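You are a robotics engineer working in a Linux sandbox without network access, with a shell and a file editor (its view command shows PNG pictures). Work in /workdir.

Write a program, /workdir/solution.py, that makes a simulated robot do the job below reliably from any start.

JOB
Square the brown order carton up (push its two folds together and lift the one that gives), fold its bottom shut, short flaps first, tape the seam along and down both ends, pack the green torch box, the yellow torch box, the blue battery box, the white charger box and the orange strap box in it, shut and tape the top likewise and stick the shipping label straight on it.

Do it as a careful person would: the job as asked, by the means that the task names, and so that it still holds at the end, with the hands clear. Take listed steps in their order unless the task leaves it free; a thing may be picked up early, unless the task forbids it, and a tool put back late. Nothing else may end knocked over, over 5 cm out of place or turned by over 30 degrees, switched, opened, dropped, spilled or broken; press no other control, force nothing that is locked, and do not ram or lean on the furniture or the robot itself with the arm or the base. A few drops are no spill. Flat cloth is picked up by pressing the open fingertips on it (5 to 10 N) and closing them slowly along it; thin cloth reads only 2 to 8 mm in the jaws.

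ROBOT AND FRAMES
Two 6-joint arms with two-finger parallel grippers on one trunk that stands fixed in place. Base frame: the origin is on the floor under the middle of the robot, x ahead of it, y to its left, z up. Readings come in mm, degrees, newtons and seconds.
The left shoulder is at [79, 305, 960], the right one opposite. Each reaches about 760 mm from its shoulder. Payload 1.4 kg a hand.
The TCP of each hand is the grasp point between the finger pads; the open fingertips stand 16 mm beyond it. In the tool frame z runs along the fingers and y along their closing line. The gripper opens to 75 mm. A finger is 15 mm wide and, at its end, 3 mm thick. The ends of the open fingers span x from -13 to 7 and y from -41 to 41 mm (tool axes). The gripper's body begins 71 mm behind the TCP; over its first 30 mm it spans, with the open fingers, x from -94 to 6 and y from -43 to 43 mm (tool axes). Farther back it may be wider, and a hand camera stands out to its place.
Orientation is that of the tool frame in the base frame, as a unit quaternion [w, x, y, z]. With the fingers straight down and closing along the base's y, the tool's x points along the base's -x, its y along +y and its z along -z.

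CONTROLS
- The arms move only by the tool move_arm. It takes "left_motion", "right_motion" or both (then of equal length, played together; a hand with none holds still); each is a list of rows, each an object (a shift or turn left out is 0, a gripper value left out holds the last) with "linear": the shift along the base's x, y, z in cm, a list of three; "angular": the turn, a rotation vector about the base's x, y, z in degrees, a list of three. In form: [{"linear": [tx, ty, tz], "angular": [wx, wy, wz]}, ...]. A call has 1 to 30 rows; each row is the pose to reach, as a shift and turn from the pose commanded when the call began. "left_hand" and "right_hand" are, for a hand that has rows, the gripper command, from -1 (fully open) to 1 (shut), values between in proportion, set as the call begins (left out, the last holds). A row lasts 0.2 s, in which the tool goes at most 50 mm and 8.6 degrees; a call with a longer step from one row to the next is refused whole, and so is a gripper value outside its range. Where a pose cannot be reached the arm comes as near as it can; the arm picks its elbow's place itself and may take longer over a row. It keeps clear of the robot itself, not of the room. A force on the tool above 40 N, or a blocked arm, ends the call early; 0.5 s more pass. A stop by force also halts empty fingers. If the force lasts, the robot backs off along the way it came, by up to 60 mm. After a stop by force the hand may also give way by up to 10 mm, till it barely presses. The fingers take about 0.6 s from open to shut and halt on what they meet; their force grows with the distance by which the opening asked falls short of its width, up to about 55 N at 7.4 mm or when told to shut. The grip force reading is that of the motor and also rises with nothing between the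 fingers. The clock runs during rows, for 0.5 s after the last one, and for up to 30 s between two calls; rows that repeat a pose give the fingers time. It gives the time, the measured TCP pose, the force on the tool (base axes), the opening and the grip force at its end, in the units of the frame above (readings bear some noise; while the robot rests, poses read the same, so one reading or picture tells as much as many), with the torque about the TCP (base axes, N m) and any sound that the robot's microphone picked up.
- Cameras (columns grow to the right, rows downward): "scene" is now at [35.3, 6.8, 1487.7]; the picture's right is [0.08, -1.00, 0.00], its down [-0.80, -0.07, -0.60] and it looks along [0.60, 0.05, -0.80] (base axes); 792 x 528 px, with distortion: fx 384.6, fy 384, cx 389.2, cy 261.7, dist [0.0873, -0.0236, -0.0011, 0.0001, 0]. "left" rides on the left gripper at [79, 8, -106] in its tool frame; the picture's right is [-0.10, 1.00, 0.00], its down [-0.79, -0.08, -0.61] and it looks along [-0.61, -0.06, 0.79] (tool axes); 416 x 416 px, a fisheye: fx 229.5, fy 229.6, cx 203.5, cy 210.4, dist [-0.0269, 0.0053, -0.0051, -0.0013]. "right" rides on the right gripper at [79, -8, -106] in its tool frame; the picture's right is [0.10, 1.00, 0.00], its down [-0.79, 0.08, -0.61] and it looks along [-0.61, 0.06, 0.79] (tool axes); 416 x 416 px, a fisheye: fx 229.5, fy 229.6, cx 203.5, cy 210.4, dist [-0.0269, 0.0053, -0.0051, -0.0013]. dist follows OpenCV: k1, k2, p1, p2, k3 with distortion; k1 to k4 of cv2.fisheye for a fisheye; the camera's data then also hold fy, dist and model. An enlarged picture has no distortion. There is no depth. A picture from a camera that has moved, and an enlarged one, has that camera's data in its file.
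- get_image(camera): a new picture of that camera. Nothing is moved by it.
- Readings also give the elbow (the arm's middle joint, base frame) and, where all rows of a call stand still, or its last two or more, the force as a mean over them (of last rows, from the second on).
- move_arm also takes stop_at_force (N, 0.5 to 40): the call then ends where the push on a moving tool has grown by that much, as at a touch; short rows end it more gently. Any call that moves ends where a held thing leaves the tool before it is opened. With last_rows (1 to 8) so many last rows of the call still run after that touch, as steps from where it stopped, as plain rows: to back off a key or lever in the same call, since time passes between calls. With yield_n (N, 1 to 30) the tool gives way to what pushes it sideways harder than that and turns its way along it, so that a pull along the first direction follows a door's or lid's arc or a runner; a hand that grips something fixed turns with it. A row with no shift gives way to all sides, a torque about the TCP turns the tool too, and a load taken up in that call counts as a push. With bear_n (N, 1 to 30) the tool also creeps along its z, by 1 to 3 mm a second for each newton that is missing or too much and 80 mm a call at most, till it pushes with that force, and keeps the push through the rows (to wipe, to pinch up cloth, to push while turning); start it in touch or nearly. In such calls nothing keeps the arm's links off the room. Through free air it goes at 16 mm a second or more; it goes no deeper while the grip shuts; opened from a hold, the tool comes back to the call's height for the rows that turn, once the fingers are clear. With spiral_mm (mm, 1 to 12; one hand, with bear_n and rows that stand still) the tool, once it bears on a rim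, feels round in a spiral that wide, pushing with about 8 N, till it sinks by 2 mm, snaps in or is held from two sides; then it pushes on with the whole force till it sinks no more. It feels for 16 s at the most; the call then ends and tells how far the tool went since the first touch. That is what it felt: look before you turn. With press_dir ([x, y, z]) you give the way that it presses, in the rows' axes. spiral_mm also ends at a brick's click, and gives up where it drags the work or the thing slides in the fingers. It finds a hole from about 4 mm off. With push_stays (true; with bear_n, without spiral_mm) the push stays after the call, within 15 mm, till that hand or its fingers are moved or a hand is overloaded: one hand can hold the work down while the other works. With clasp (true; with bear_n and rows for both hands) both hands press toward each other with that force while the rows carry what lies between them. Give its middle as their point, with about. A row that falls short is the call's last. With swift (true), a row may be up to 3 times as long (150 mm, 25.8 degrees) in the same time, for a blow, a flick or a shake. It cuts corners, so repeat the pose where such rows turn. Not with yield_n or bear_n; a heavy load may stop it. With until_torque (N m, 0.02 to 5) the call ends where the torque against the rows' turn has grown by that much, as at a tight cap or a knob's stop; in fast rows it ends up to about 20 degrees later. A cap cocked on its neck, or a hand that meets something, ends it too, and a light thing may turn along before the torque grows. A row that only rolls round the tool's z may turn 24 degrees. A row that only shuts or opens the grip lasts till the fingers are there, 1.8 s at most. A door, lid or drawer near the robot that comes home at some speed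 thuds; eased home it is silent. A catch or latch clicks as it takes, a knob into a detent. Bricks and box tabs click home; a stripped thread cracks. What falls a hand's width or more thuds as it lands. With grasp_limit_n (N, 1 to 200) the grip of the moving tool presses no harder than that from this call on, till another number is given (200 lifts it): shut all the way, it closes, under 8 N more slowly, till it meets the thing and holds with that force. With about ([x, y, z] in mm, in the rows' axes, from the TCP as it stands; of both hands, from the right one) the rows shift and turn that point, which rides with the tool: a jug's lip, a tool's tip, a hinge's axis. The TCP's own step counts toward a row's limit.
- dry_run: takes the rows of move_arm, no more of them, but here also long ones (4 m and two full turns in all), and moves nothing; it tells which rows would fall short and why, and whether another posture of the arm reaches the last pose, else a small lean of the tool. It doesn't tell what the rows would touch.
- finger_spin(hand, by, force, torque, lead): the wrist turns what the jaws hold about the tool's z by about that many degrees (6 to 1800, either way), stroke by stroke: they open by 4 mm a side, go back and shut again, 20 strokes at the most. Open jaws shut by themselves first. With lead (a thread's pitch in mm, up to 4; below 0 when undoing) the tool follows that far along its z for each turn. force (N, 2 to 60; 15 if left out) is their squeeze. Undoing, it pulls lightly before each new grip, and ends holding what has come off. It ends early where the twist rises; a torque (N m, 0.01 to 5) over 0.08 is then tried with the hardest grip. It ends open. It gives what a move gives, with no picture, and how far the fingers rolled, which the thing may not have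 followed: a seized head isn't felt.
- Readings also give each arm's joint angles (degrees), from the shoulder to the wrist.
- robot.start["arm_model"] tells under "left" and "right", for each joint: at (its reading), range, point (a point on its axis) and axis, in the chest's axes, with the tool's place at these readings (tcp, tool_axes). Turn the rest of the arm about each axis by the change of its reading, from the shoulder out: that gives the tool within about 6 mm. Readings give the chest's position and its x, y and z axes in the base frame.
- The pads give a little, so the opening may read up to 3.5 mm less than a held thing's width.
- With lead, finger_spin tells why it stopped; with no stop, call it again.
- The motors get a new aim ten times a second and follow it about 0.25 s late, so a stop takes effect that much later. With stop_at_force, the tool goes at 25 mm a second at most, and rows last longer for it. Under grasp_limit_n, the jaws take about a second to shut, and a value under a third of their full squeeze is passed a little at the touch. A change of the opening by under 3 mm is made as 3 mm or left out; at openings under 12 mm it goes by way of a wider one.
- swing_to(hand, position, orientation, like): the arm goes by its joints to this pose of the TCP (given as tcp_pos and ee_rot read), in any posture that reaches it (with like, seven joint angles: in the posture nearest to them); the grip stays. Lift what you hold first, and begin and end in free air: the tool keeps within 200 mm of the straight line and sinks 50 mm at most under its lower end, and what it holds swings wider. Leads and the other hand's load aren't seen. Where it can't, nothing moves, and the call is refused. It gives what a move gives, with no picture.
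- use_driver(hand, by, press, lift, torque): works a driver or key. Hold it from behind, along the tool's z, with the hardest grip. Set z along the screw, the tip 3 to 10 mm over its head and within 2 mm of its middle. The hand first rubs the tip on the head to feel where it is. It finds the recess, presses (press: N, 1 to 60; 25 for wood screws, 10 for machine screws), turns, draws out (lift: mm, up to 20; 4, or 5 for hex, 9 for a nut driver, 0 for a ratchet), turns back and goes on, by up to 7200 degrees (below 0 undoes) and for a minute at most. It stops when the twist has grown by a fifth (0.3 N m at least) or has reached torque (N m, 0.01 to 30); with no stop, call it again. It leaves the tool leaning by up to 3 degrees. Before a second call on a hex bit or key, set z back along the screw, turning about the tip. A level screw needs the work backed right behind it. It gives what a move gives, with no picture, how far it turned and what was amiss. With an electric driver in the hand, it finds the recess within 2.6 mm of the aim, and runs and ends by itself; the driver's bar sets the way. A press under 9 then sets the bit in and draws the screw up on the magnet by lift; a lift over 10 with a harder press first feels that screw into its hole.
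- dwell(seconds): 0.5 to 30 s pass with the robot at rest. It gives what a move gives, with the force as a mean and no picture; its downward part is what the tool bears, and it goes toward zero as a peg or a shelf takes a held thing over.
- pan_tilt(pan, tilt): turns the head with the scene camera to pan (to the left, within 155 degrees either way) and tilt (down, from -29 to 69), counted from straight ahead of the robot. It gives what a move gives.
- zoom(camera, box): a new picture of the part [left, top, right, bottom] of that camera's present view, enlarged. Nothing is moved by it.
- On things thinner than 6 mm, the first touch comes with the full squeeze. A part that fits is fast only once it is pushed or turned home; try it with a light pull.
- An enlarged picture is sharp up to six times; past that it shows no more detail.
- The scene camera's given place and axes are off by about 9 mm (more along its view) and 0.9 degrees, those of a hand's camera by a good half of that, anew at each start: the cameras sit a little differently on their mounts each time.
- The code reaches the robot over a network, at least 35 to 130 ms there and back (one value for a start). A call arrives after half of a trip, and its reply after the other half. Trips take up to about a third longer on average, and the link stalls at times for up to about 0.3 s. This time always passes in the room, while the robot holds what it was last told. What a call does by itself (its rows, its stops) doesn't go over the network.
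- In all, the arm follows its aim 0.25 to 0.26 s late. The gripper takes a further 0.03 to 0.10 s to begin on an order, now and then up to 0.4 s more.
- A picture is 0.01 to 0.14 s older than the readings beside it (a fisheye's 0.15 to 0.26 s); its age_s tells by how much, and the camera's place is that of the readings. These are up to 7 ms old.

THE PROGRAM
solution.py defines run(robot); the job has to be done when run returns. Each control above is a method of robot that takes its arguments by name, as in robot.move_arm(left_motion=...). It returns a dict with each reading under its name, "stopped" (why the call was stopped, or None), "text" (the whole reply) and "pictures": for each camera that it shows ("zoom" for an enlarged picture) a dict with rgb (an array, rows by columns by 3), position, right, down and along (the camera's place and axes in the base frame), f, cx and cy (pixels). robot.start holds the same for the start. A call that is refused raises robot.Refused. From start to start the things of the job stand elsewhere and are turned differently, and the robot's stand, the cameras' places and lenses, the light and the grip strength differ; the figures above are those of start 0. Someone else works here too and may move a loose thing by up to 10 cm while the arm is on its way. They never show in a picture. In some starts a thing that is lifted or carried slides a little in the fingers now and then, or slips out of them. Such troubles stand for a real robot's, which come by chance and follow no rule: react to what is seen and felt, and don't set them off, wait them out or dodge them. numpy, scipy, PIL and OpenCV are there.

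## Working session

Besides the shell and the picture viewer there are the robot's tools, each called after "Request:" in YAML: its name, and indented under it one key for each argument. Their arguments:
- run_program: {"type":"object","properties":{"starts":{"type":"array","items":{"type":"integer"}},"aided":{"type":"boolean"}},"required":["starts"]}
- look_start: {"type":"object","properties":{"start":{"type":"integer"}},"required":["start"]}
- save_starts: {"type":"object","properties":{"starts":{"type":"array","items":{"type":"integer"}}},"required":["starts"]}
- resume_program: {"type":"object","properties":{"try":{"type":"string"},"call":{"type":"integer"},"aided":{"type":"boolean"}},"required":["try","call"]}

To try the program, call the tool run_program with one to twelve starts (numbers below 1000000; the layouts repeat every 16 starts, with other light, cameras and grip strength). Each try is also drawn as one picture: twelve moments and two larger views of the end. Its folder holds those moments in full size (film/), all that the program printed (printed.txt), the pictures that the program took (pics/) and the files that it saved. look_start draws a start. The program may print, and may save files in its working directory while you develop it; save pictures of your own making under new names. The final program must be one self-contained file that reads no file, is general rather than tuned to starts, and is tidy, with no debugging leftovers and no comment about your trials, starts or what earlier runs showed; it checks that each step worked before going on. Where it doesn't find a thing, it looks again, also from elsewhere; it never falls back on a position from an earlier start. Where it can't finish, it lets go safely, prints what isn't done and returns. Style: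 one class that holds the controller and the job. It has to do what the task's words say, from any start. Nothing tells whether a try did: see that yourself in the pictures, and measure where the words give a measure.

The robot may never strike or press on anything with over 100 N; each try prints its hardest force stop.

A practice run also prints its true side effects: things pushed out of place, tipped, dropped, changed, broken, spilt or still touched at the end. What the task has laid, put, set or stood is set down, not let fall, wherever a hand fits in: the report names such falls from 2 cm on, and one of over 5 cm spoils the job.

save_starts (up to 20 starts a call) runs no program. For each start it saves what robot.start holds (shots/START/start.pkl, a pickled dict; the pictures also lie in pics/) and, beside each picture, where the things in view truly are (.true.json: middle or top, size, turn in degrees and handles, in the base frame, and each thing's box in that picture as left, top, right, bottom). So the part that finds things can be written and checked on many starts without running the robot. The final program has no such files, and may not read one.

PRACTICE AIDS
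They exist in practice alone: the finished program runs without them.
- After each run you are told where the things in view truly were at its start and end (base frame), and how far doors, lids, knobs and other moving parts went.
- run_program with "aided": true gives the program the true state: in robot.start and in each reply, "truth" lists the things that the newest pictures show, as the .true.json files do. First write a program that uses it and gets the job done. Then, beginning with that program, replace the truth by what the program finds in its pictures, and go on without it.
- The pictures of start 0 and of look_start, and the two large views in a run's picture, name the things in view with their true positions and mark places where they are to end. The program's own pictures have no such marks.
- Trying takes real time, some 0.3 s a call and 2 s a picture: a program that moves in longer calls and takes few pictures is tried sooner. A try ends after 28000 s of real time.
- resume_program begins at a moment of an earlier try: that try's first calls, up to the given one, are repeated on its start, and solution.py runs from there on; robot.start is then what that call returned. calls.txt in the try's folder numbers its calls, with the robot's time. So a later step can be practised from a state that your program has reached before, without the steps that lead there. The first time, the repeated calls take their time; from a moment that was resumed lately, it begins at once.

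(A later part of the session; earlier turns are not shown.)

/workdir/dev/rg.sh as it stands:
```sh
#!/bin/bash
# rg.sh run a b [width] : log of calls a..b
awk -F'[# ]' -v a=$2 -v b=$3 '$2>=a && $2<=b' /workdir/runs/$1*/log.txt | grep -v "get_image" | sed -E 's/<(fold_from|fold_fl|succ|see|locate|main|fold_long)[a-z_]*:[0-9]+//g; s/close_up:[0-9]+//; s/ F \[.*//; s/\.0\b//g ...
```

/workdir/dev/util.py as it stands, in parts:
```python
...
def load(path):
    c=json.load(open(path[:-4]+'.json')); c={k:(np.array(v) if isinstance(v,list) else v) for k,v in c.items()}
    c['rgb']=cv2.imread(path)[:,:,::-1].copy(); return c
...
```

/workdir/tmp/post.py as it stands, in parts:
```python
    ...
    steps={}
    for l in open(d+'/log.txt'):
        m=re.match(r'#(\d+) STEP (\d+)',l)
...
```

```bash
cd /workdir; python3 - <<'E'
import glob,json
m={}
for f in glob.glob('shots/*/pics/*scene*.true.json')+glob.glob('shots/*/*scene*.true.json'):
    j=json.load(open(f))['things']
    for t in j:
        p=t.get('centre') or t.get('top')
        if p: m.setdefault(t['name'],[]).append(p[0])
for k,v in m.items(): print(k,len(v),round(min(v)),round(max(v)))
E
grep -n "descend(" src/*.py | cut -c1-170; cat src/d_carton.py
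```

```text
green torch box 56 328 758
brown order carton inside 56 295 487
yellow torch box 56 413 676
blue battery box 56 377 712
white charger box 56 385 699
orange strap box 56 319 775
shipping label 56 470 631
brown order carton back bottom flap 55 219 448
brown order carton right bottom flap 15 284 440
brown order carton front bottom flap 53 243 436
brown order carton left bottom flap 54 252 440
brown order carton back wall 53 312 540
brown order carton left wall 54 341 529
brown order carton back top flap 50 405 632
order board 24 436 545
brown order carton left top flap 40 430 619
red tape gun 31 403 568
brown order carton 17 380 440
brown order carton front top flap 37 429 608
packing tools board 7 405 509
label feeder 5 514 575
brown order carton right wall 2 372 409
src/b_motion.py:136:    def descend(self, hand, T, above, beyond=0.0):
src/e_tape.py:22:            if self.descend('right', G @ grip, 40 * Z) < 9:
src/f_pack.py:83:            if self.descend('left', T, 45 * up) > 16:
src/f_pack.py:87:            higher = self.descend('left', shifted(T, -rise * up), (rise + 35) * up, beyond=12)
src/f_pack.py:136:        self.descend('left', T, 40 * Z, beyond=16)
src/f_pack.py:205:            if self.descend('left', shifted(T, shift * self.floor()[:3, 1]), 72 * Z, beyond) < 12 + beyond:
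src/f_pack.py:223:        higher = self.descend('left', fingers(35, height), 28 * Z, beyond=12)
src/f_pack.py:229:            if self.descend('left', fingers(y, height - 22), 42 * Z) < 13:
    # ------------------------------------------------------------ squaring the carton

    def lane(self):
        """The range of y between the two boards."""
        right, left = (np.vstack(corners(self.solids[name]))[:, 1] for name in ('tools board', 'order board'))
        return right.max(), left.min()

    def at_folds(self, base, shear, force, leans, lift=0.0, apart=0.0):
        """Both hands squeezing the folds of the lying carton. base is the middle of the wall it lies on."""
        R = base[:3, :3]
        left_tip = apply(base, (0, LENGTH / 2 + 4 + apart, lift))
        fold = apply(base, vec(0, -LENGTH / 2 - 2 - apart, 4) + rot(X, -shear) @ (0, -WIDTH, 0))
        squeeze = force * unit(apply(base, (0, LENGTH / 2, 4)) - fold)
        ahead = np.interp(np.hypot(fold[0] - 60, fold[1] + 300) + 0.5 * (fold[2] - TABLE), (480, 610), (20, 44))
        tilts = min(20, 0.35 * (left_tip[0] - 278)), min(ahead, 0.35 * (fold[0] - 278))  # the cameras stay clear of the trunk
        left, right = (R @ rot(X, -lean) @ rot(Y, -tilt) @ DOWN for lean, tilt in zip(leans, tilts))
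        overlap = np.interp(shear, (2, 8, 22, 45, 78, 90, 127), (3, 9, 9, 13, 19, 28, 26))
        planted = -Z * min(force, 2.5) * (lift == 0)
        return {'left': loaded('left', at_tip(left_tip, left, x=6), (planted - squeeze * (1, 1, 0.3), left_tip)),
                'right': loaded('right', pose(fold + right @ (-2, -5, overlap - 16), right), (squeeze + 0.6 * Z * (shear > 3), fold))}

    def base_frame(self):
        return level(*self.place) @ pose((0, WIDTH / 2 * np.cos(np.radians(self.shear)), 0))

    def reach_for(self, goals, see, grip):
        """Travel to the poses that goals() gives, and look again there, until the carton is where they expect it."""
        for _ in range(4):
            before = self.place
            self.travel(**goals(), grip=grip)
            see()
            if np.linalg.norm((self.place - before) * (1, 1, 2.5)) < 15:
                return
        raise RuntimeError('the carton does not stay put')

    def pop(self):
        """Push the folds of the flat carton together, lifting the right one, until it gives.

        It gives most readily with the left fold pushed low down and the right one high up, so both hands lean to the left,
        for which the carton is first taken a little away from the boxes.
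        Returns the heights at which the hands felt the table, and the carton's base frame.
        """
        def start(height):
            pair = self.at_folds(self.base_frame(), 2, 0, (6, -4), apart=12)
            return {hand: shifted(pair[hand], Z * height) for hand in HANDS}

        def squeeze(base, *stages, rest=2):
            pairs = [self.at_folds(base, *stage) for stage in stages]
            self.go_both([{hand: shifted(pair[hand], felt[hand]) for hand in HANDS} for pair in pairs], step=8, rest=rest)
            return np.linalg.norm(apply(self.tool('left'), (0, 0, 16)) - apply(self.tool('right'), (0, 0, 10)))

        self.reach_for(lambda: start(70), self.see_carton, grip={'left': 0, 'right': 0})
        base, above, leans = self.base_frame(), start(70), (26, 10)
        aside = shifted(base, -40 * Y)
        soft, firm = (self.at_folds(aside, 22, force, leans)['right'] for force in (0, 15))
        force = min(21, 15 * LONGEST_LAG / np.linalg.norm((firm - soft)[:3, 3]))
        felt = self.feel_down(start(0))
        felt['right'][2] -= 2
        flat = squeeze(base, (2, 0, (6, -4), 2, 12), (2, 3, (8, -6), 2), (2, 8, (8, -6), 0.5))
        squeeze(base, (8, 8, (8, -8), 0.5), (22, 7, (8, 0), 0.5), rest=0)
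        squeeze(aside, (22, 7, (16, 5), 0.5), (22, 7, leans, 0.5), (22, 8, leans))
        for rest in (8, 14) + (20,) * 14:
            squeeze(aside, (22, 10, leans), (22, force, leans), rest=rest)
            shorter = flat - squeeze(aside, (24, 9, leans), (42, 7, (26, 6)), rest=6)
            if shorter > 5:
                self.see_tube()
                if self.shear > 22:
                    return felt, aside
            if shorter > 20:
                break
        squeeze(base, (22, 5, (8, 0), 0.5), (3, 4, (8, -6), 0.5), (3, 0, (8, -6), 4, 10))
        self.go_both([above])
        raise RuntimeError('the carton did not open')

    def square_up(self):
        """Open the carton and fold it past square for a while, so that it springs back to square."""
        def held(base, shear, force, lift=12.0, apart=0.0):
            leans = np.interp(shear, (70, 100, 125), (26, 46, 60)), np.interp(shear, (42, 85, 125), (6, 24, 28))
            pair = self.at_folds(base, shear, force, leans, lift, apart)
            return {hand: shifted(pair[hand], felt[hand]) for hand in HANDS}

        self.see_tube()
        if self.shear > 85:
            return
        if self.shear < 15:
            self.set_carton(shear=2.0)
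            (felt, base), shear = self.pop(), 42.0
        else:
            felt, base, shear = dict.fromkeys(HANDS, 0 * Z), self.base_frame(), self.shear
            self.travel(**{hand: shifted(T, 30 * Z) for hand, T in held(base, shear, 0, apart=25).items()}, grip={'left': 0, 'right': 0})
            self.go_both([held(base, shear, 0, apart=15)], step=12)
        right, left = self.lane()
        goal = level(410, max(right + 145, left - 330), 0)
        self.go_both([held(blend(base, goal, share), shear + (78 - shear) * share, 6 - 1.5 * share) for share in np.linspace(0, 1, 5)]
                     + [held(goal, shear, 4) for shear in (90, 102, 115, 127)], step=10, rest=2)
        self.call('dwell', seconds=10)
        self.go_both([held(goal, shear, 0) for shear in (110, 95, 82)] + [held(goal, 78, 0, lift=70, apart=45)], step=15)
        self.set_carton((*goal[:2, 3], 0), shear=90.0)
        self.see_tube()
        if self.shear < 85:
            raise RuntimeError('the carton is not square')

    # ------------------------------------------------------------ moving the carton

    def clasped(self, middle, yaw, pitch, force, apart=0.0):
        """Both hands pressing the outer face of an open finger on the carton's end walls."""
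        W, pair = pose(middle, rot(Z, yaw) @ rot(Y, pitch)), {}
        for hand, side in SIDE.items():
            tip = vec(0, side * (LENGTH / 2 + 2 + apart), 0)
            R = frame(rot(Z, -25 * side) @ X, -Z)
            T = W @ at_tip(tip, R, x=1, y=-side * (FULL_OPENING / 2 + 3))
            T = shifted(T, self.droop[hand] * np.cos(np.radians(pitch - 25)) * Z)
            pair[hand] = loaded(hand, T, (0.6 * Z * (force > 0) - side * force * W[:3, 1], apply(W, tip)))
        return pair

    def gauge_droop(self):
        """Feel the top of the lying tube. Clasped off its middle, it would shear or swing round."""
        def on_top(height, apart=-28):
            return self.clasped(apply(self.body(), X * (WIDTH / 2 + CARD + 5 + height)), self.place[2], 25, 0, apart)

        self.reach_for(lambda: on_top(55), self.see_carton, grip=dict.fromkeys(HANDS, FULL_OPENING))
        felt = self.feel_down(on_top(3), step=8)
        self.droop = {hand: np.clip(self.droop[hand] + felt[hand][2] + 3, -35, 35) for hand in HANDS}
        self.go_both([on_top(35), on_top(35, 50), on_top(-30, 50)], step=18, rest=0)

    def clasp_point(self):
        """The carton's centre of gravity, or a point so much nearer the robot that its weight helps to tip it."""
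        return apply(self.body(), Z * 15 * ((self.lower == SHUT) - (self.upper == SHUT))) - self.overhang * X

    def clasp_way(self, goal, turn, pitch, heavy=False):
        """Arguments of clasped along the way that takes the carton to goal, turning it forward by a right angle or not at all."""
        start, yaw, force = self.clasp_point(), self.place[2], 10 if heavy else 8 if self.overhang else 6
        ahead = ((np.vstack(corners(self.solids['carton'])) - start) @ rot(Z, yaw)[:, 0]).max()
        lift = 28 if turn else 0 if heavy else 12

        def stage(share, rise, *squeeze):
            gone, angle = min(1, 2 * share), 90 * turn * share
            height = (rot(Y, -angle) @ vec(ahead, 0, start[2] - TABLE))[2]
            return (vec(*(start[:2] + gone * (goal[:2] - start[:2])), TABLE + height + rise), yaw + gone * (goal[2] - yaw), pitch + angle, *squeeze)

        return ([stage(0, 15, 0, 28), stage(0, 0, 0, 8), stage(0, 0, force)] + [stage(share, lift, force) for share in np.linspace(0, 1, 7)]
                + [stage(1, -3, force), stage(1, -5, 2.5), stage(1, -2, 0, 6), stage(1, 10, 0, 28)])

    def best_clasp(self, goals, turn, heavy=False):
        """The roomiest way to one of the goals: its room, the goal and the hands' pitch."""
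        obstacles, options = self.obstacles('carton'), []
        for goal, pitch in itertools.product(goals, (15, 20, 25, 30, 35) if turn else (30, 45, 60, 75, 90)):
            pairs = [self.clasped(*stage) for stage in self.clasp_way(goal, turn, pitch, heavy)]
            room = min(self.room(hand, np.array([pair[hand] for pair in pairs]), obstacles, FULL_OPENING).min() for hand in HANDS)
            options.append((min(room, 35) - 0.05 * abs(pitch - (25 if turn else 55)), goal, pitch))
        return max(options, key=lambda option: option[0])

    def carry_carton(self, goals, turn=False, heavy=False):
        plan = {}

        def approach():
            room, plan['goal'], plan['pitch'] = self.best_clasp(goals, turn, heavy)
            if room < -4:
                raise RuntimeError('the hands have no room to take the carton')
            return self.clasped(*self.clasp_way(plan['goal'], turn, plan['pitch'], heavy)[0])

        self.reach_for(approach, self.see_carton, grip=dict.fromkeys(HANDS, FULL_OPENING))
        pairs = [self.clasped(*stage) for stage in self.clasp_way(plan['goal'], turn, plan['pitch'], heavy)]
        self.go_both(pairs[1:3], step=9, rest=2)
        self.go_both(pairs[3:-3], step=12, turn=5, rest=1)
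        self.go_both(pairs[-3:-2], step=3, rest=3)
        self.go_both(pairs[-2:], step=9, grip=dict.fromkeys(HANDS, FULL_OPENING))
        if turn:
            if not self.lying:
                self.upper, self.lower = self.lower, self.upper
            self.lying = not self.lying
        self.set_carton(plan['goal'], shear=90.0)
        self.see_posture() if turn else self.see_carton()

    def slide_carton(self, goal, slack=12):
        """Bring the carton to a place, unless it is there already."""
        for _ in range(3):
            if np.linalg.norm((self.place - goal) * (1, 1, 3)) < slack:
                return
            self.carry_carton([goal], heavy=bool(self.packed))
            slack = max(slack, 25)

    def stand_carton(self, prefer_y=0.0):
        """Tip the carton away from the robot, a right angle at a time, until it stands with an open end up."""
        for _ in range(6):
            if self.lying and self.lower == OPEN:
                self.square_up()
                self.gauge_droop()
            else:
                self.see_posture()
            if not self.lying and self.upper == OPEN:
                return
            right, left = self.lane()
            middle, was_lying = (right + left) / 2, self.lying
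            goals = [(x, y, 0) for x in (385, 400) for y in {np.clip(prefer_y * was_lying, right + 150, left - 150), middle}]
            if self.best_clasp(goals, True)[0] < 10:
                self.slide_carton((420, middle, 0))
            self.carry_carton(goals, turn=True)
            self.overhang = 12.0 if self.lying == was_lying else 0.0
        raise RuntimeError('the carton does not turn with the hands')
```

```bash
cd /workdir; grep -l "left the tool" runs/*/printed.txt runs/*/log.txt 2>/dev/null | wc -l; grep -H "Trouble.*left the tool" runs/*/log.txt runs/165*/printed.txt 2>/dev/null | sed -E 's/runs\///; s/\/log.txt//; s/stopped in row [0-9]+ //; s/the held thing left the tool; the commanded pose is now the measured one//; s/:[0-9]+//g' | cut -c1-170 | tail -50
```

```text
32
160_start150:#284 Trouble ('(left hand): ') take_box<pack_box
160_start154:#399 Trouble ('(left hand): ') take_box<pack_box
161_start163:#508 Trouble ('(right hand): ') travel<lay_gun<put_gun_back
161_start165:#356 Trouble ('(left hand): ') travel<set_in<pack_box
161_start169:#351 Trouble ('(left hand): ') take_box<pack_box
161_start169:#392 Trouble ('(left hand): ') take_box<pack_box
162_start176:#281 Trouble ('(left hand): ') travel<set_in<pack_box
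162_start176:#346 Trouble ('(left hand): ') take_box<pack_box
166_start1016:#351 Trouble ('(left hand): ') lift_box<fish_out<pack_box
165_start1009/printed.txt:Trouble in trying to pack the yellow box: (left hand): 
165_start1015/printed.txt:Trouble in trying to pack the yellow box: (left hand): 
```

```bash
cd /workdir; cat dev/harness.py; cat dev/ed.py
```

```text
import pickle, base64, time, traceback, sys
np.set_printoptions(precision=1, suppress=True, linewidth=220)
class Dev(CartonPacker):
    def __init__(s, robot):
        super().__init__(robot); s.calls=0; s.truth={}; s.done=0; s.log=open('log.txt','w')
        if STATE: vars(s).update(pickle.loads(base64.b64decode(STATE)))
        else: s.note(robot.start)
        if isinstance(s.tint,dict): s.tint=s.tint['scene']; s.fresh=True
    def say(s,*a,loud=False):
        print('#%d'%s.calls,*a,file=s.log,flush=True)
        if loud or VERBOSE: print('#%d'%s.calls,*a)
    def save(s):
        d={k:v for k,v in vars(s).items() if k not in('robot','log') and not callable(v)}; d['reading']={k:v for k,v in s.reading.items() if k not in('pictures','truth','arm_model','text')}
        pickle.dump(d,open('state_%d.pkl'%s.calls,'wb'))
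    def note(s,r):
        for t in r.get('truth') or []: s.truth[t['name'].replace('brown order ','')]=dict(t,call=s.calls)
    def where(s):
        f=sys._getframe(2); names=[]
        while f:
            if f.f_code.co_name not in('call','send','play','go','flaps','go_both','wrapped','work','run','<module>','<lambda>') and f.f_globals is globals(): names.append('%s:%d'%(f.f_code.co_name,f.f_lineno))
            f=f.f_back
        return '<'.join(names[:2])
    def call(s,control,**k):
        s.save(); s.calls+=1; r=super().call(control,**k); s.note(r)
        extra=[l for l in r['text'].split('\n') if not l.startswith(('clock','left_','right_','chest','head','stops so far','left joints','right joints')) and control=='move_arm']
        if extra: s.say('!',s.where(),extra,loud='heard' not in extra[0])
        if control in('zoom','get_image'): print('#%d'%s.calls,control,s.where(),s.brief(),file=s.log,flush=True)
        return r
    def brief(s):
        t={n:v for n,v in s.truth.items() if v['call']==s.calls}; c=t.get('carton')
        return (c and (c['centre'],c['yaw'],c['tilt'])), ' '.join('%s %g'%(''.join(w[0] if w!='back' else 'k' for w in n.split()[1:]),v['now']) for n,v in sorted(t.items()) if 'now' in v)
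    def play(s,rows,grip=None,**k):
        w=s.where(); super().play(rows,grip,**k)
        for h in rows: print('#%d'%s.calls,w,h[0],'p',s.tool(h)[:3,3],'lag',s.lag(h),'F',np.array(s.reading[h+'_ft_force']),'w',s.width(h),'q',solve(h,s.tool(h))[0].round().astype(int),file=s.log,flush=True)
        if any(w.startswith(k+':') or k=='fold_long_flap' and k in w for k in (PEEK or '').split(',') if k): s.peek(w)
    def peek(s,tag):
        # practice only: one more picture, to log the truth
        if not PEEK: return
        P=s.body()[:3,3]+Z*60; s.close_up(P,330); t=s.truth; g=t.get('red tape gun'); o=[]
        if s.load['right'] is not None and g and g['call']==s.calls and s.gun_grip is not None:
            G=s.tool('right')@inverse(s.gun_grip); o=['gun err',G[:3,3]-g['centre'],'roller',apply(inverse(s.rim()),apply(G,ROLLER)),g['yaw'],g['tilt']]
        s.say('peek',tag,s.brief(),*o,s.sounds.count('rip'),s.box_truth())
    def box_truth(s):
        b=s.true_body(); o=[]
        for k in GOODS:
            t=[v for n,v in s.truth.items() if n.startswith(k) and 'size' in v]
            if t and t[0]['call']==s.calls:
                p=np.array(t[0]['centre'])
                if s.load['left'] is not None and np.linalg.norm(p-s.tool('left')[:3,3])<70: o.append('%s HELD %s'%(k[0],apply(inverse(s.tool('left')),p)))
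                if b and np.abs(p-b[0])[:2].max()<125: o.append('%s %s y%d t%d'%(k[0],p-b[0]*(1,1,0),wrap(t[0]['yaw']-b[1]-90,180),t[0]['tilt']))
        return ' '.join(o)
    def true_body(s):
        t=s.truth; w=[t.get('carton %s wall'%n) for n in('left','right')]
        if all(w) and all(x['call']==s.calls for x in w):
            d=np.subtract(w[0]['centre'],w[1]['centre']); return np.mean([x['centre'] for x in w],0),np.degrees(np.arctan2(-d[0],d[1])),w[0]['now']
        c=t.get('carton')
        if c and c['call']==s.calls and not s.lying and s.shear>88:
            yaw=wrap(c['yaw']+90,180); u=rot(Z,yaw)@X; p=np.array(c['centre']); return p-u*91.5*np.sign(u@(p-s.body()[:3,3])),yaw,0
    def compare(s,name,args):
        key={'see_gun':('gun','red tape gun'),'see_label':('label','shipping label'),'see_box':(args and args[0],)*2}.get(name)
        if key:
            t=[v for n,v in s.truth.items() if n.startswith(key[1]) and 'size' in v]; P=s.poses[key[0]]
            if t: s.say(name,key[0],P[:3,3],'err',P[:3,3]-t[0]['centre'],'%.1f'%wrap(heading(P)-t[0]['yaw'],90),loud=t[0]['call']==s.calls and np.linalg.norm(P[:3,3]-t[0]['centre'])>5)
        elif name in('see_carton','see_tube'):
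            b=s.true_body(); s.say(name,s.place,'%.1f'%s.shear,b and ('err',s.body()[:3,3]-b[0],round(float(wrap(s.place[2]-b[1],180)),1),b[2]))
        elif name=='see_boards':
            t=s.truth.get('order board'); P=s.poses['order board']; B=s.poses['tools board']
            s.say('order',t and (P[:2,3]-t['centre'][:2],round(wrap(heading(P)-t['yaw'],180),1)),'tools',B[:2,3],round(heading(B),1),'label in board',apply(inverse(B),s.poses['label'][:3,3]),'card','card' in s.solids and s.solids['card'][0][0][:3,3])
    def steps(s):
        all_=super().steps()
        def wrap_step(i,name,step):
            def go():
                s.done=i; s.say('STEP',i,name,'t=%.0f'%s.reading['clock'])
                try: step()
                except RuntimeError as e: s.say('Trouble',repr(e)[12:],'<'.join('%s:%d'%(f.name,f.lineno) for f in traceback.extract_tb(e.__traceback__)[:0:-1] if f.name not in('play','go','wrapped','go_both','<lambda>')),loud=True); raise
                s.done=i+1; s.save()
            return name,go
        first=int(BEGIN) if BEGIN else s.done
        return [wrap_step(i,*x) for i,x in enumerate(all_) if first<=i<(int(UNTIL) if UNTIL else 99)]
def _moved(s,k,v):
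    r=CartonPacker.box_has_moved(s,k,v); s.say('moved?',k,r,loud=r); return r
Dev.box_has_moved=_moved
def _hook(name):
    def wrapped(s,*a,**k):
        r=getattr(CartonPacker,name)(s,*a,**k); s.compare(name,a); return r
    setattr(Dev,name,wrapped)
for _n in dir(CartonPacker):
    if _n.startswith('see_'): _hook(_n)
def main(c): c.work()
def run(robot):
    c=Dev(robot)
    try:
        if vars(c).pop('fresh',0): c.overview()
        main(c)
    except Exception as e: c.say('FAILED',repr(e),'<'.join('%s:%d'%(f.name,f.lineno) for f in traceback.extract_tb(e.__traceback__)[:-7:-1]),loud=True)
    c.save(); c.say('END step %d t=%.0f cpu=%.0f'%(c.done,c.reading['clock'],time.process_time()),loud=True)
    if not KEEP: robot.get_image(camera='scene'); robot.pan_tilt(pan=150,tilt=-29)
def _label(s,L,profile):
    r=CartonPacker.label_at(s,L,profile); t=s.truth.get('shipping label'); b=s.true_body()
    s.say('label_at',r[0][:3,3],'%.1f fit %.2f'%(heading(r[0]),r[1]),t and t['call']==s.calls and (t['centre'],t['yaw'],t['tilt']),b and (b[0],round(float(b[1]),1))); return r
Dev.label_at=_label
def _roll(s,*a,**k):
    r=CartonPacker.roll(s,*a,**k); s.say('ROLL',a[-1][:2],a[-1][3:] and a[-1][3],'->',r[0],[x for x in s.sounds if x]); return r
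Dev.roll=_roll
def _sight(s,*a,**k):
    CartonPacker.sight_gun(s,*a,**k); g=s.truth.get('red tape gun'); G=shifted(s.held_gun(),s.roller_error)
    s.say('ROLL sight',s.roller_error,g and g['call']==s.calls and ('centre err',G[:3,3]-g['centre'],g['yaw'],round(heading(G)),g['tilt'],round(float(np.degrees(np.arccos(G[2,2]))))))
Dev.sight_gun=_sight
def ends(c):
    """practice only: both hand cameras look at the end walls"""
    W=c.body(); goals={}
    for h,sd in SIDE.items():
        best=None
        for az,el,dist in itertools.product((20,35,50),(25,40),(230,270)):
            d=rot(Z,c.place[2]+sd*az)@vec(0,sd*np.cos(np.radians(el)),np.sin(np.radians(el))); wall=W[:3,3]+sd*125*rot(Z,c.place[2])@Y; eye=wall+dist*d
            for roll in range(0,360,30):
                R=frame(-d,rot(d,roll)@Z)@frame(vec(-0.45,0,0.89),X).T; T=pose(eye-R@vec(79,0,-106),R); r=min(c.room(h,T[None],c.obstacles(),0)[0],30)-0.2*az
                if best is None or r>best[0]: best=(r,T)
        goals[h]=best[1]
    for h in HANDS:
        c.travel(**{h:goals[h]},grip={h:75}); c.call('get_image',camera=h); c.park(h)
import re,sys
def sub(path,old,new):
    p='/workdir/src/'+path; s=open(p).read(); assert s.count(old)==1,(s.count(old),old[:60]); open(p,'w').write(s.replace(old,new))
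def redef(path,name,new):
    """replace a whole def (module level or method) by new text"""
    p='/workdir/src/'+path; s=open(p).read(); m=re.search(r'^( *)def %s\(.*?(?=^\1(?:def |class |# -|[A-Z_]+ = )|^(?:def |class |# -)|\Z)'%name,s,re.S|re.M); assert m,name
    tail='\n\n' if m.group(1) else '\n\n\n'
    open(p,'w').write(s[:m.start()]+(new.strip('\n')+tail if new else '')+s[m.end():])
```

```bash
cd /workdir; for r in 161_start163 161_start165 162_start176 161_start169 160_start150 160_start154; do echo == $r; grep -E "STEP|Trouble|END" runs/$r/log.txt | grep -B1 -A3 "Trouble.*left the tool" | cut -c1-150; done; sed -n 1,75p src/e_tape.py
```

```text
== 161_start163
#496 STEP 15 put the tape gun back t=1011
#508 Trouble ('stopped in row 21 (right hand): the held thing left the tool; the commanded pose is now the measured one') travel:843<lay_gun:1554<put_
#513 STEP 15 put the tape gun back t=1039
#536 Trouble ('the tape gun could not be taken') take_gun:1551<put_gun_back:1586
#541 STEP 15 put the tape gun back t=1060
== 161_start165
#341 STEP 11 pack the white box t=673
#356 Trouble ('stopped in row 5 (left hand): the held thing left the tool; the commanded pose is now the measured one') travel:843<set_in:1955<pack_bo
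#361 STEP 11 pack the white box t=703
#385 STEP 12 pack the orange box t=749
#409 STEP 13 fold the top shut t=793
== 162_start176
#228 STEP 8 pack the green box t=484
#281 Trouble ('stopped in row 5 (left hand): the held thing left the tool; the commanded pose is now the measured one') travel:839<set_in:1968<pack_bo
#286 STEP 8 pack the green box t=609
#334 STEP 9 pack the yellow box t=702
#346 Trouble ('stopped in row 5 (left hand): the held thing left the tool; the commanded pose is now the measured one') take_box:1933<pack_box:2009
#351 STEP 9 pack the yellow box t=730
#385 STEP 10 pack the blue box t=796
#408 STEP 11 pack the white box t=841
== 161_start169
#338 STEP 11 pack the white box t=692
#351 Trouble ('stopped in row 5 (left hand): the held thing left the tool; the commanded pose is now the measured one') take_box:1920<pack_box:1996
#356 STEP 11 pack the white box t=722
#379 STEP 12 pack the orange box t=767
#392 Trouble ('stopped in row 5 (left hand): the held thing left the tool; the commanded pose is now the measured one') take_box:1920<pack_box:1996
#397 STEP 12 pack the orange box t=796
#420 STEP 13 fold the top shut t=841
#480 STEP 14 tape the top t=953
== 160_start150
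#272 STEP 9 pack the yellow box t=561
#284 Trouble ('stopped in row 5 (left hand): the held thing left the tool; the commanded pose is now the measured one') take_box:1921<pack_box:1997
#289 STEP 9 pack the yellow box t=588
#327 STEP 10 pack the blue box t=660
#350 STEP 11 pack the white box t=707
== 160_start154
#378 STEP 12 pack the orange box t=742
#399 Trouble ('stopped in row 5 (left hand): the held thing left the tool; the commanded pose is now the measured one') take_box:1921<pack_box:1997
#404 STEP 12 pack the orange box t=793
#427 STEP 13 fold the top shut t=836
#486 STEP 14 tape the top t=944
    # ------------------------------------------------------------ the tape gun

    def holding(self, G, *pushes):
        """The right hand's command that has the gun at G, bearing its weight and pushing as given."""
        return loaded('right', G @ self.gun_grip, (GUN_WEIGHT * Z, apply(G, GUN_CENTROID)), *pushes)

    def held_gun(self):
        return self.tool('right') @ inverse(self.gun_grip)

    def take_gun(self, slant=None):
        grip, aimed_at = handle_grip(slant), pose()
        for _ in range(5):
            self.see_gun()
            G = self.poses['gun']
            self.travel(right=shifted(G @ grip, 85 * Z), grip={'right': 60})
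            seen_there_again, aimed_at = rows_between(aimed_at, G, 4, 3) < 1, G
            if not seen_there_again:
                self.see_gun()
                if rows_between(G, self.poses['gun'], 9, 5) > 1:
                    self.park('right')
                    continue
            if self.descend('right', G @ grip, 40 * Z) < 9:
                self.grip('right', 0, rest=5)
                if 17 < self.width('right') < 29:
                    self.gun_grip, self.roller_error = inverse(G) @ self.tool('right'), np.zeros(3)
                    self.load['right'] = placed(inverse(self.gun_grip), GUN_BEADS)
                    del self.solids['gun']
                    self.go(right=self.holding(shifted(G, 70 * Z)), step=15)
                    return
            self.grip('right', 60)
            self.go(right=shifted(G @ grip, 85 * Z))
            self.park('right')
        raise RuntimeError('the tape gun could not be taken')

    def lay_gun(self, G):
        self.travel(right=self.holding(shifted(G, 60 * Z)), step=28)
        self.go(right=[self.holding(shifted(G, 12 * Z)), shifted(G @ self.gun_grip, -2 * Z)], step=10, rest=3)
        self.load['right'] = None
        self.grip('right', 60)
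        self.set_gun(G)
        self.go(right=shifted(self.aim['right'], 85 * Z))

    def ready_place(self):
        """Where the gun lies crosswise on its board, so that the hand can take it either way round."""
        def merit(G):
            raised = shifted(G, 70 * Z)
            holds = [handle_grip(slant) for slant in (None, HIGH_SLANT, LOW_SLANT)]
            grips = [shifted(G @ hold, height * Z) for hold in holds for height in (0, 85)]
            grips += [loaded('right', raised @ hold, (GUN_WEIGHT * Z, raised[:3, 3])) for hold in holds]
            q, margin = solve('right', np.array(grips))
            hand, gun = self.beads('right', q, 60)[:, UPPER_BEADS:], placed(G, GUN_BEADS)
            return min(margin.min(), *(gap_to_solids(beads, self.solids['feeder'], floor=0).min() for beads in (hand, gun)))

        places = [self.poses['tools board'] @ level(x, y, yaw, GUN_HEIGHT - TABLE)
                  for y, yaw, x in itertools.product((-60, -45, -30, -75), (-90, -100, -80, -110, -70), (-85, -100, -70))]
        return max(places, key=lambda G: min(merit(G), 22))

    def lay_gun_ready(self):
        self.poses['gun ready'] = self.ready_place()
        self.take_gun()
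        self.poses.setdefault('gun home', self.poses['gun'])
        self.lay_gun(self.poses['gun ready'])
        self.park('right')
        self.see_gun()

    def put_gun_back(self):
        for _ in range(3):
            self.take_gun()
            self.lay_gun(self.poses['gun home'])
            self.park('right')
            self.see_gun()
            if rows_between(self.poses['gun'], self.poses['gun home'], 25, 12) < 1:
                return
        raise RuntimeError('the tape gun is not back in its place')
```

```bash
cd /workdir; bash dev/rg.sh 161_start163 496 640 170 | grep -v "^#[0-9]* zoom" | head -90; ls runs/161_start163 | grep -v state_ | head; tail -20 runs/161_start163/printed.txt
```

```text
#496 travel:843<park:855 r p 116.4 -567.3 1049.1 lag -0.4 0.5 -0.2
#496 STEP 15 put the tape gun back t=1011
#497 see_gun gun 475.3 -399.1 777. err 0.3 -2.1 0. -0.1
#498 travel:843<take_gun:1536 r p 468.5 -342.8 856.6 lag 1.9 -1.8 -0.6
#499 see_gun gun 475.6 -399.7 777. err 0.6 -2.7 0. 0
#500 descend:754<take_gun:1540 r p 470.3 -343.4 813.8 lag 0.1 -1.2 -2.8
#501 descend:757<take_gun:1540 r p 471.3 -344.7 791.3 lag -0.9 -1.1 -3.1
#502 descend:757<take_gun:1540 r p 471.1 -344.4 769.8 lag -0.6 -1.4 -1.6
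#503 grip:750<take_gun:1541 r p 470.3 -343.7 768.8 lag 0.3 -2.1 -0.6
#504 take_gun:1546<put_gun_back:1586 r p 469.4 -347.4 839.6 lag 8.7 -2.4 11.6
#505 ! travel:843<lay_gun:1554 stopped in row 21 right hand: the held thing left the tool; the commanded pose is now the measured one
#508 Trouble stopped in row 21 right hand: the held thing left the tool; the commanded pose is now the measured one travel:843<lay_gun:1554<put_gun_back:1587
#509 back_off:852<let_go:2140 l p 116.5 567.3 1048. lag 0. 0. 0.
#510 back_off:852<let_go:2140 r p 508.3 -263.8 881.4 lag -0. -0. -0.
#511 travel:843<park:855 l p 116.4 566.8 1048.5 lag -0.5 0. 0.4
#512 travel:843<park:855 r p 116.5 -568.1 1049.1 lag -0.5 1.3 -0.2
#513 STEP 15 put the tape gun back t=1039
#516 see_gun gun 497.5 -253.2 777. err 1.5 -1.2 0. 1
#517 travel:843<take_gun:1536 r p 454.3 -219.1 857. lag -0.6 -1.3 -1. 
#518 see_gun gun 505.1 -268.2 777. err 9.1 -16.2 0. -1
#519 see_gun gun 505.4 -268.9 777. err 9.4 -16.9 0. -1.1
#520 travel:843<take_gun:1536 r p 462.5 -233.8 855.4 lag 0.3 -0.7 0.6
#530 see_gun gun 499.5 -252.5 777. err 3.5 -0.5 0. 1.7
#531 see_gun gun 499.1 -253.2 777. err 3.1 -1.2 0. 1.1
#532 travel:843<take_gun:1536 r p 456.2 -221.2 856.5 lag -1. 0.7 -0.5
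#533 see_gun gun 505.5 -268.2 777. err 9.5 -16.2 0. -0.8
#534 see_gun gun 505.7 -268.7 777. err 9.7 -16.7 0. -0.9
#535 travel:843<take_gun:1536 r p 463.6 -235. 857.3 lag -0.6 0.6 -1.3
#536 see_gun gun 498.6 -252.9 777. err 2.6 -0.9 0. 1.3
#536 Trouble the tape gun could not be taken take_gun:1551<put_gun_back:1586
#537 back_off:852<let_go:2140 l p 116.4 567. 1048.8 lag 0. 0. 0.
#538 back_off:852<let_go:2140 r p 464.2 -234.7 857.5 lag -0.5 -0.3 -0.2
#539 travel:843<park:855 l p 116. 567. 1048.8 lag -0.1 -0.2 0.1
#540 travel:843<park:855 r p 116. -567.6 1048.7 lag -0.1 0.7 0.2
#541 STEP 15 put the tape gun back t=1060
#542 see_gun gun 497.7 -253.4 777. err 1.7 -1.4 0. 1
#543 travel:843<take_gun:1536 r p 453.3 -220.6 858.3 lag 0.7 -0.1 -2.3
#544 see_gun gun 505.5 -269.1 777. err 9.5 -17.1 0. -1.1
#545 see_gun gun 505.4 -268.5 777. err 9.4 -16.5 0. -1
#546 travel:843<take_gun:1536 r p 462.5 -234.2 857.5 lag 0.3 0. -1.5
#549 see_gun gun 498.3 -253.2 777. err 2.3 -1.2 0. 1.1
#550 see_gun gun 499.2 -252.9 777. err 3.2 -0.9 0. 1.6
#551 travel:843<take_gun:1536 r p 455.3 -220.5 857.9 lag -0.2 -0.1 -1.9
#552 see_gun gun 505.5 -268.1 777. err 9.5 -16.1 0. -0.7
#553 see_gun gun 505.5 -268.9 777. err 9.5 -16.9 0. -1
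#554 travel:843<take_gun:1536 r p 461.8 -234.5 858.9 lag 1.1 -0. -2.9
#557 see_gun gun 498.8 -252.9 777. err 2.8 -0.9 0. 1.1
#557 Trouble the tape gun could not be taken take_gun:1551<put_gun_back:1586
#558 back_off:852<let_go:2140 l p 115.9 566.8 1048.7 lag 0. 0. 0.
#559 back_off:852<let_go:2140 r p 462.2 -234.5 859.7 lag -0.3 0. -0.8
#560 travel:843<park:855 l p 116. 566.9 1048.7 lag -0.1 -0.1 0.2
#561 travel:843<park:855 r p 117.2 -566.4 1048.2 lag -1.2 -0.5 0.7
#562 STEP 15 put the tape gun back t=1076
#563 see_gun gun 497.8 -253.2 777. err 1.8 -1.2 0. 1
#564 travel:843<take_gun:1536 r p 452.4 -219.7 858.1 lag 1.8 -0.7 -2.1
#565 see_gun gun 505.5 -268.7 777. err 9.5 -16.7 0. -1
#566 see_gun gun 505.4 -268.7 777. err 9.4 -16.7 0. -1
#567 travel:843<take_gun:1536 r p 461.5 -234.6 858.2 lag 1.3 0.2 -2.2
#570 see_gun gun 499.1 -252.5 777. err 3.1 -0.5 0. 1.6
#585 Trouble the tape gun is not to be seen locate:950<take_gun:1534<put_gun_back:1586
#586 back_off:852<let_go:2140 l p 115.9 566.9 1048.7 lag 0. 0. 0.
#587 back_off:852<let_go:2140 r p 461.9 -234.5 858.8 lag -0.1 -0.2 -0.6
#588 travel:843<park:855 l p 115.9 566.9 1048.7 lag 0. -0.1 0.2
#589 travel:843<park:855 r p 114.8 -567.8 1047.9 lag 1.1 1. 1. 
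#589 END step 15 t=1097 cpu=81
calls.txt
film.png
log.txt
printed.txt
solution.py
#508 Trouble ('stopped in row 21 (right hand): the held thing left the tool; the commanded pose is now the measured one') travel:843<lay_gun:1554<put_gun_back:1587
Trouble in trying to put the tape gun back: stopped in row 21 (right hand): the held thing left the tool; the commanded pose is now the measured one
#518 see_gun gun [ 505.1 -268.2  777. ] err [  9.1 -16.2   0. ] -1.0
#519 see_gun gun [ 505.4 -268.9  777. ] err [  9.4 -16.9   0. ] -1.1
#533 see_gun gun [ 505.5 -268.2  777. ] err [  9.5 -16.2   0. ] -0.8
#534 see_gun gun [ 505.7 -268.7  777. ] err [  9.7 -16.7   0. ] -0.9
#536 Trouble ('the tape gun could not be taken') take_gun:1551<put_gun_back:1586
Trouble in trying to put the tape gun back: the tape gun could not be taken
#544 see_gun gun [ 505.5 -269.1  777. ] err [  9.5 -17.1   0. ] -1.1
#545 see_gun gun [ 505.4 -268.5  777. ] err [  9.4 -16.5   0. ] -1.0
#552 see_gun gun [ 505.5 -268.1  777. ] err [  9.5 -16.1   0. ] -0.7
#553 see_gun gun [ 505.5 -268.9  777. ] err [  9.5 -16.9   0. ] -1.0
#557 Trouble ('the tape gun could not be taken') take_gun:1551<put_gun_back:1586
Trouble in trying to put the tape gun back: the tape gun could not be taken
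#565 see_gun gun [ 505.5 -268.7  777. ] err [  9.5 -16.7   0. ] -1.0
#566 see_gun gun [ 505.4 -268.7  777. ] err [  9.4 -16.7   0. ] -1.0
#585 Trouble ('the tape gun is not to be seen') locate:950<see_gun:1010<take_gun:1534<put_gun_back:1586
Trouble in trying to put the tape gun back: the tape gun is not to be seen
Not done: put the tape gun back; lay the label on the carton; rub the label down
#589 END step 15 t=1097 cpu=81
```

```bash
cd /workdir; sed -n 76,330p src/e_tape.py
```

```text
    # ------------------------------------------------------------ taping

    def seam(self):
        """Frame in the middle of the shut flaps, as the right hand's readings have it when the roller is there."""
        return shifted(self.rim(), CARD / 2 * Z - self.roller_error)

    def rolling(self, y, z, attitude, force=(0, 0)):
        """The right hand's command that has the roller at (y, z) in the seam's plane, pushing along y and z."""
        seam = self.seam()
        G = seam @ gun_on_seam(y, z, *attitude)
        return self.holding(G, (seam[:3, :3] @ vec(0, *force), apply(G, ROLLER)))

    def roll(self, *stages, step=8):
        """Take the gun through stages, each as rolling takes it. Returns where the roller got to, and the sounds heard.

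        Tape rips as it comes off the roll, and snaps as it is cut.
        """
        self.sounds = []
        self.go(right=[self.rolling(*stage) for stage in stages], step=step, turn=4, rest=2)
        return apply(inverse(self.seam()) @ self.held_gun(), ROLLER), [sound for sound in self.sounds if sound in ('rip', 'snap')]

    def gauge_roller(self):
        """The roller rests on the flaps, which tells how far its height is from the readings."""
        self.roller_error[2] = self.rim()[2, 3] + CARD / 2 + 12 - apply(self.held_gun(), ROLLER)[2]

    def feel_top(self, attitude):
        """Lower the roller on the flaps until it no longer follows."""
        self.travel(right=self.rolling(-85, 75, attitude), step=28)
        last = np.inf
        for height in range(61, -38, -14):
            (_, _, z), _ = self.roll((-85, height, attitude), step=14)
            if last - z < 7:
                break
            last = z
        self.gauge_roller()
        self.roll((-85, 42, attitude), (-AT_WALL - 50, 42, attitude), (-AT_WALL - 50, 30, attitude), step=25)

    def sight_gun(self):
        """Look where the roller truly is, given its height, and whether the gun has turned in the jaws."""
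        def seen_at(*error):
            return pose(roller + error[:3], from_rotvec(error[3:]) @ G[:3, :3]) @ pose(-ROLLER)

        def model(*error):
            return gun_layers(seen_at(*error), from_behind=G[1, 0] < -0.6)

        def turned(angle):
            error = (tcp - roller) - rot(G[:3, 1], angle) @ (tcp - roller)
            return vec(*error[:2], self.roller_error[2], *(angle * G[:3, 1]))

        G, tcp = self.held_gun(), self.tool('right')[:3, 3]
        roller = apply(G, ROLLER)
        view = self.close_up(apply(G, (10, -15, 0)), 170, bare=True)
        tape, red, dark = (likeness(view, colour) for colour in ('tape', 'red', 'dark'))
        both = np.maximum(tape, red)
        scores = [score * (120 / view['f']) ** 2 for score in (both.clip(-1, 0), both.clip(0), (red.clip(0) - tape.clip(0)) / 2, dark)]
        error = max((fitted(view, scores, model, turned(angle), (8, 8, 0.01, 1.5, 1.5, 1.5)) for angle in (0, -9, 9)),
                    key=lambda error: covered(view, scores, model(*error)) - 0.02 * error[3:] @ error[3:])
        if agreement(view, [both], model(*error)) < 0.3:
            raise RuntimeError('the tape gun is not where the hand should hold it')
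        if abs(error[3:] @ G[:3, 1]) > 5:
            self.gun_grip[:3, :3] = rot(Y, -error[3:] @ G[:3, 1]) @ self.gun_grip[:3, :3]
        self.roller_error = roller + error[:3] - apply(self.held_gun(), ROLLER)

    def see_seam(self):
        """The shut carton's place, set right by its seam: the tape on it or, as a raised flap's edge only seems farther, a near dark line."""
        def merit(change):
            shift, turn = change
            columns = np.round(shift - xs[0] - ys * np.radians(turn)).astype(int)
            return score[np.arange(len(ys)), columns].sum() - 0.002 * shift ** 2 - 0.05 * turn ** 2

        view, xs, ys = self.see_carton(), np.arange(-60, 61), np.arange(-115, 116, 5)
        light, tape, seen = (self.top_values(view, image, xs, ys) for image in (view['tones'][2], likeness(view, 'tape'), view['unhidden']))
        line = (cv2.blur(light, (11, 1)) - light).clip(0, 0.1) * seen * (tape < 0) * (xs < 6)
        score = cv2.blur(tape.clip(0), (49, 1)) + 2 * line
        shift, turn = max(itertools.product(range(-18, 19), np.arange(-5, 5.1, 0.5)), key=merit)
        self.set_carton(self.place + vec(*shift * self.rim()[:2, 0], turn))

    def pinning(self, stance, height=0.0, force=(0, 0)):
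        """The left hand pinning the carton by its seam, from above the right arm."""
        y, slew, pitch, roll = stance
        rim = self.rim()
        tip = apply(rim, (-6, y, CARD / 2 + height))
        T = at_tip(tip, rot(Z, slew) @ rot(Y, -pitch) @ DOWN @ rot(Z, roll))
        return loaded('left', T, (rim[:3, :3] @ vec(0, *force), tip))

    def plan_left_end(self):
        """The gun's attitude for the left end wall, and the stance of the hand that pins the carton, that leave the most room.

        A gun that is slewed much lays no tape. The robot keeps the commanded poses apart,
        so there has to be room between those as well as between the true ones.
        """
        seam, obstacles = self.seam(), self.obstacles('carton')
        carton = [solid(seam, (0, 0, -100), (WIDTH, LENGTH, 200))]
        stages = ((110, 12, (0, -6)), (128, 12, (1, -3.5)), (147, 0, (0.5, -1.5)),
                  (AT_WALL, -16, (-7, 0)), (AT_WALL, -TAIL, (-7, -1.5)), (AT_WALL + 3, -TAIL + 8, (0, 0)))
        usual, spread = vec(58, 8, -2, -14, -18, 45, -10), vec(2.5, 3.2, 2.5, 10, 10, 3, 12)

        def lacks(change):
            attitude, stance = np.split(usual + spread * change, [3])
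            true = [seam @ gun_on_seam(y, z, *attitude) @ self.gun_grip for y, z, _ in stages]
            q, margins = solve('right', np.array([true, [self.rolling(y, z, attitude, force) for y, z, force in stages]]))
            right, commanded = self.beads('right', q, bare=True)
            left = self.beads('left', solve('left', np.array([self.pinning(stance), self.pinning(stance, 0, (3, -9))]))[0], 0)
            rooms = [3 * margins.min(0), 2 * gap_to_solids(right[:, UPPER_BEADS:], obstacles), 2 * gap_to_solids(right[:, UPPER_BEADS:], carton),
                     gap_to_beads(commanded, left[1]) - 14, gap_to_beads(right, left[0]) - 8]
            return np.concatenate([((28 - np.ravel(rooms)).clip(0) ** 2) / 25, 1.5 * change])

        change = least_squares(lacks, np.full(7, 0.1), bounds=(-2, 2), diff_step=0.3, max_nfev=15).x
        return np.split(usual + spread * change, [3])

    def tape_right_end(self):
        """Press the tape's end on the right wall and roll up over the edge.

        The arm sags so far under the gun that it would count as blocked if a move ended in a hard push, so each one eases off.
        """
        upright, low = ((-10, 0, tilt + (0 if self.lower == OPEN else 4)) for tilt in (0, 5))
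        self.feel_top(upright)
        for aside in (0, 0, 10, -10):
            self.roll((-AT_WALL - 50, -50, low), step=25)
            self.see_seam()
            self.sight_gun()
            self.roller_error[0] += aside
            (_, y, _), _ = self.roll(*((-AT_WALL, -TAIL, low, (force, 0)) for force in (0, 5, 1.2)))
            self.roller_error[1] -= np.clip(y + AT_WALL - 3, -12, 15)
            _, sounds = self.roll(*[(-AT_WALL, -TAIL, low, (6.5, 0))] * 3, (-AT_WALL, -23, upright, (6, 0)),
                                  *((-AT_WALL, -8, upright, (force, 0)) for force in (4.5, 4.5, 1.2)))
            if 'rip' in sounds:
                break
            self.roll((-AT_WALL, -8, upright), (-AT_WALL - 40, -8, upright), step=20)
        else:
            raise RuntimeError('the tape does not stick')
        for lift in (0, 1, 2, 3):
            (_, y, z), _ = self.roll((-AT_WALL, -8, upright, (4.5, 0)), (-AT_WALL, 2, upright, (3, lift)), (-138, 8, upright, (2.3, lift)),
                                     (-132, 12, upright, (1.8, lift - 0.7)))
            if y > -124 and z > 5:
                self.roll((-122, 12, upright, (1.5, -3)), (-108, 12, (-8, 0, 0), (1.5, -5)), (-90, 12, (-5, 0, 0), (1.5, -6)))
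                return
        raise RuntimeError('the roller does not come over the edge')

    def tape_along(self, start, end):
        """Roll from one stage on the seam to another, and once more if no tape comes off."""
        for _ in range(3):
            self.gauge_roller()
            self.sight_gun()
            if 'rip' in self.roll((*start, (0, -6)), (*end, (1, -6.5)))[1]:
                return
            self.roll(end, (end[0], 45, end[2]), (start[0] - 15, 45, start[2]), (start[0] - 15, *start[1:]), (start[0] - 15, *start[1:], (0, -6)), step=14)
        raise RuntimeError('the tape does not stick')

    def tape_left_end(self, attitude):
        """Roll over the left edge and down the wall. Returns whether tape came off there."""
        for further in (0, 6, 12):
            (_, _, z), _ = self.roll(*((y + further, z, attitude, force) for y, z, force in (
                (128, 12, (1, -3.5)), (136, 10, (1, -2.5)), (141, 0, (0.5, -1.5)), (141, -10, (-0.5, -0.5)))))
            if z < -2:
                break
        else:
            raise RuntimeError('the roller does not come over the edge')
        for force, aside in ((7, 0), (8.5, -8), (8.5, 16)):
            if aside:
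                self.roller_error[0] += aside
                self.roll((AT_WALL + 3, -12, attitude))
            self.roll((AT_WALL, -16, attitude, (-force, 0)))
            _, sounds = self.roll((AT_WALL, -TAIL, attitude, (-force, -1.5)))
            self.roll((AT_WALL + 3, -TAIL + 8, attitude))
            if sounds[:1] == ['rip']:
                return True
        return False

    def hold_flaps(self):
        """Have the left hand press both long flaps flat, and the right one out of the way."""
        if not self.holding_flaps:
            self.see_carton()
            self.slide_carton(self.work_place() + 20 * X, slack=25)
        self.park('right')
        if not self.holding_flaps:
            self.reach_for(lambda: {'left': shifted(self.on_near_flap(self.rim(), 90), 50 * Z)}, self.see_carton, grip={'left': ASTRIDE_SEAM})
            self.go(left=self.on_near_flap(self.rim(), 90), step=12, rest=0)
        self.go(left=self.on_near_flap(self.rim(), 90, 8, beyond=8), step=12, rest=2)
        self.holding_flaps = True

    def tape_shows(self):
        """Whether tape is seen on the seam from end to end."""
        view = self.close_up(self.rim()[:3, 3], 170)
        return (self.top_values(view, likeness(view, 'tape'), np.linspace(-6, 6, 5), np.arange(-116, 117, 2)).mean(1) > 0).all()

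    def tape_seam(self):
        """Up the right end, along the seam and down the left end. The left hand holds the flaps until the tape does."""
        self.hold_flaps()
        self.take_gun(HIGH_SLANT if self.lower == OPEN else LOW_SLANT)
        self.tape_right_end()
        self.tape_along((-85, 12, (-5, 0, 0)), (22, 12, (0, 0, 0)))

        T = self.tool('left')
        self.holding_flaps = False
        self.go(left=[T, shifted(T, (0, 10, 25)), shifted(T, (0, 60, 55))], step=14, grip={'left': ASTRIDE_SEAM + 6})
        self.travel(left=ALOFT, grip={'left': 0})
        attitude, _ = self.plan_left_end()
        self.roll((50, 12, attitude, (0, -5.5)))
        self.see_seam()
        self.tape_along((55, 12, attitude), (110, 12, attitude))
        self.see_seam()
        attitude, stance = self.plan_left_end()
        self.roll((110, 12, attitude, (0, -6)))
        self.travel(left=self.pinning(stance, 30))
        self.go(left=[self.pinning(stance, 0, force) for force in ((0, 0), (0, -8), (3, -9))], step=8, rest=2)
        stuck = self.tape_left_end(attitude)
        self.go(left=[self.pinning(stance), self.pinning(stance, 30)], step=12, grip={'left': 6})
        self.travel(left=ALOFT)
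        self.roll((AT_WALL + 12, -20, attitude), (AT_WALL + 12, 30, attitude), (100, 55, 0.6 * attitude), (0, 40, 0.1 * attitude), step=20)
        self.lay_gun(self.poses['gun ready'])
        self.park()
        self.see_seam()
        if not (stuck and self.tape_shows()):
            raise RuntimeError('the tape has a gap')
```

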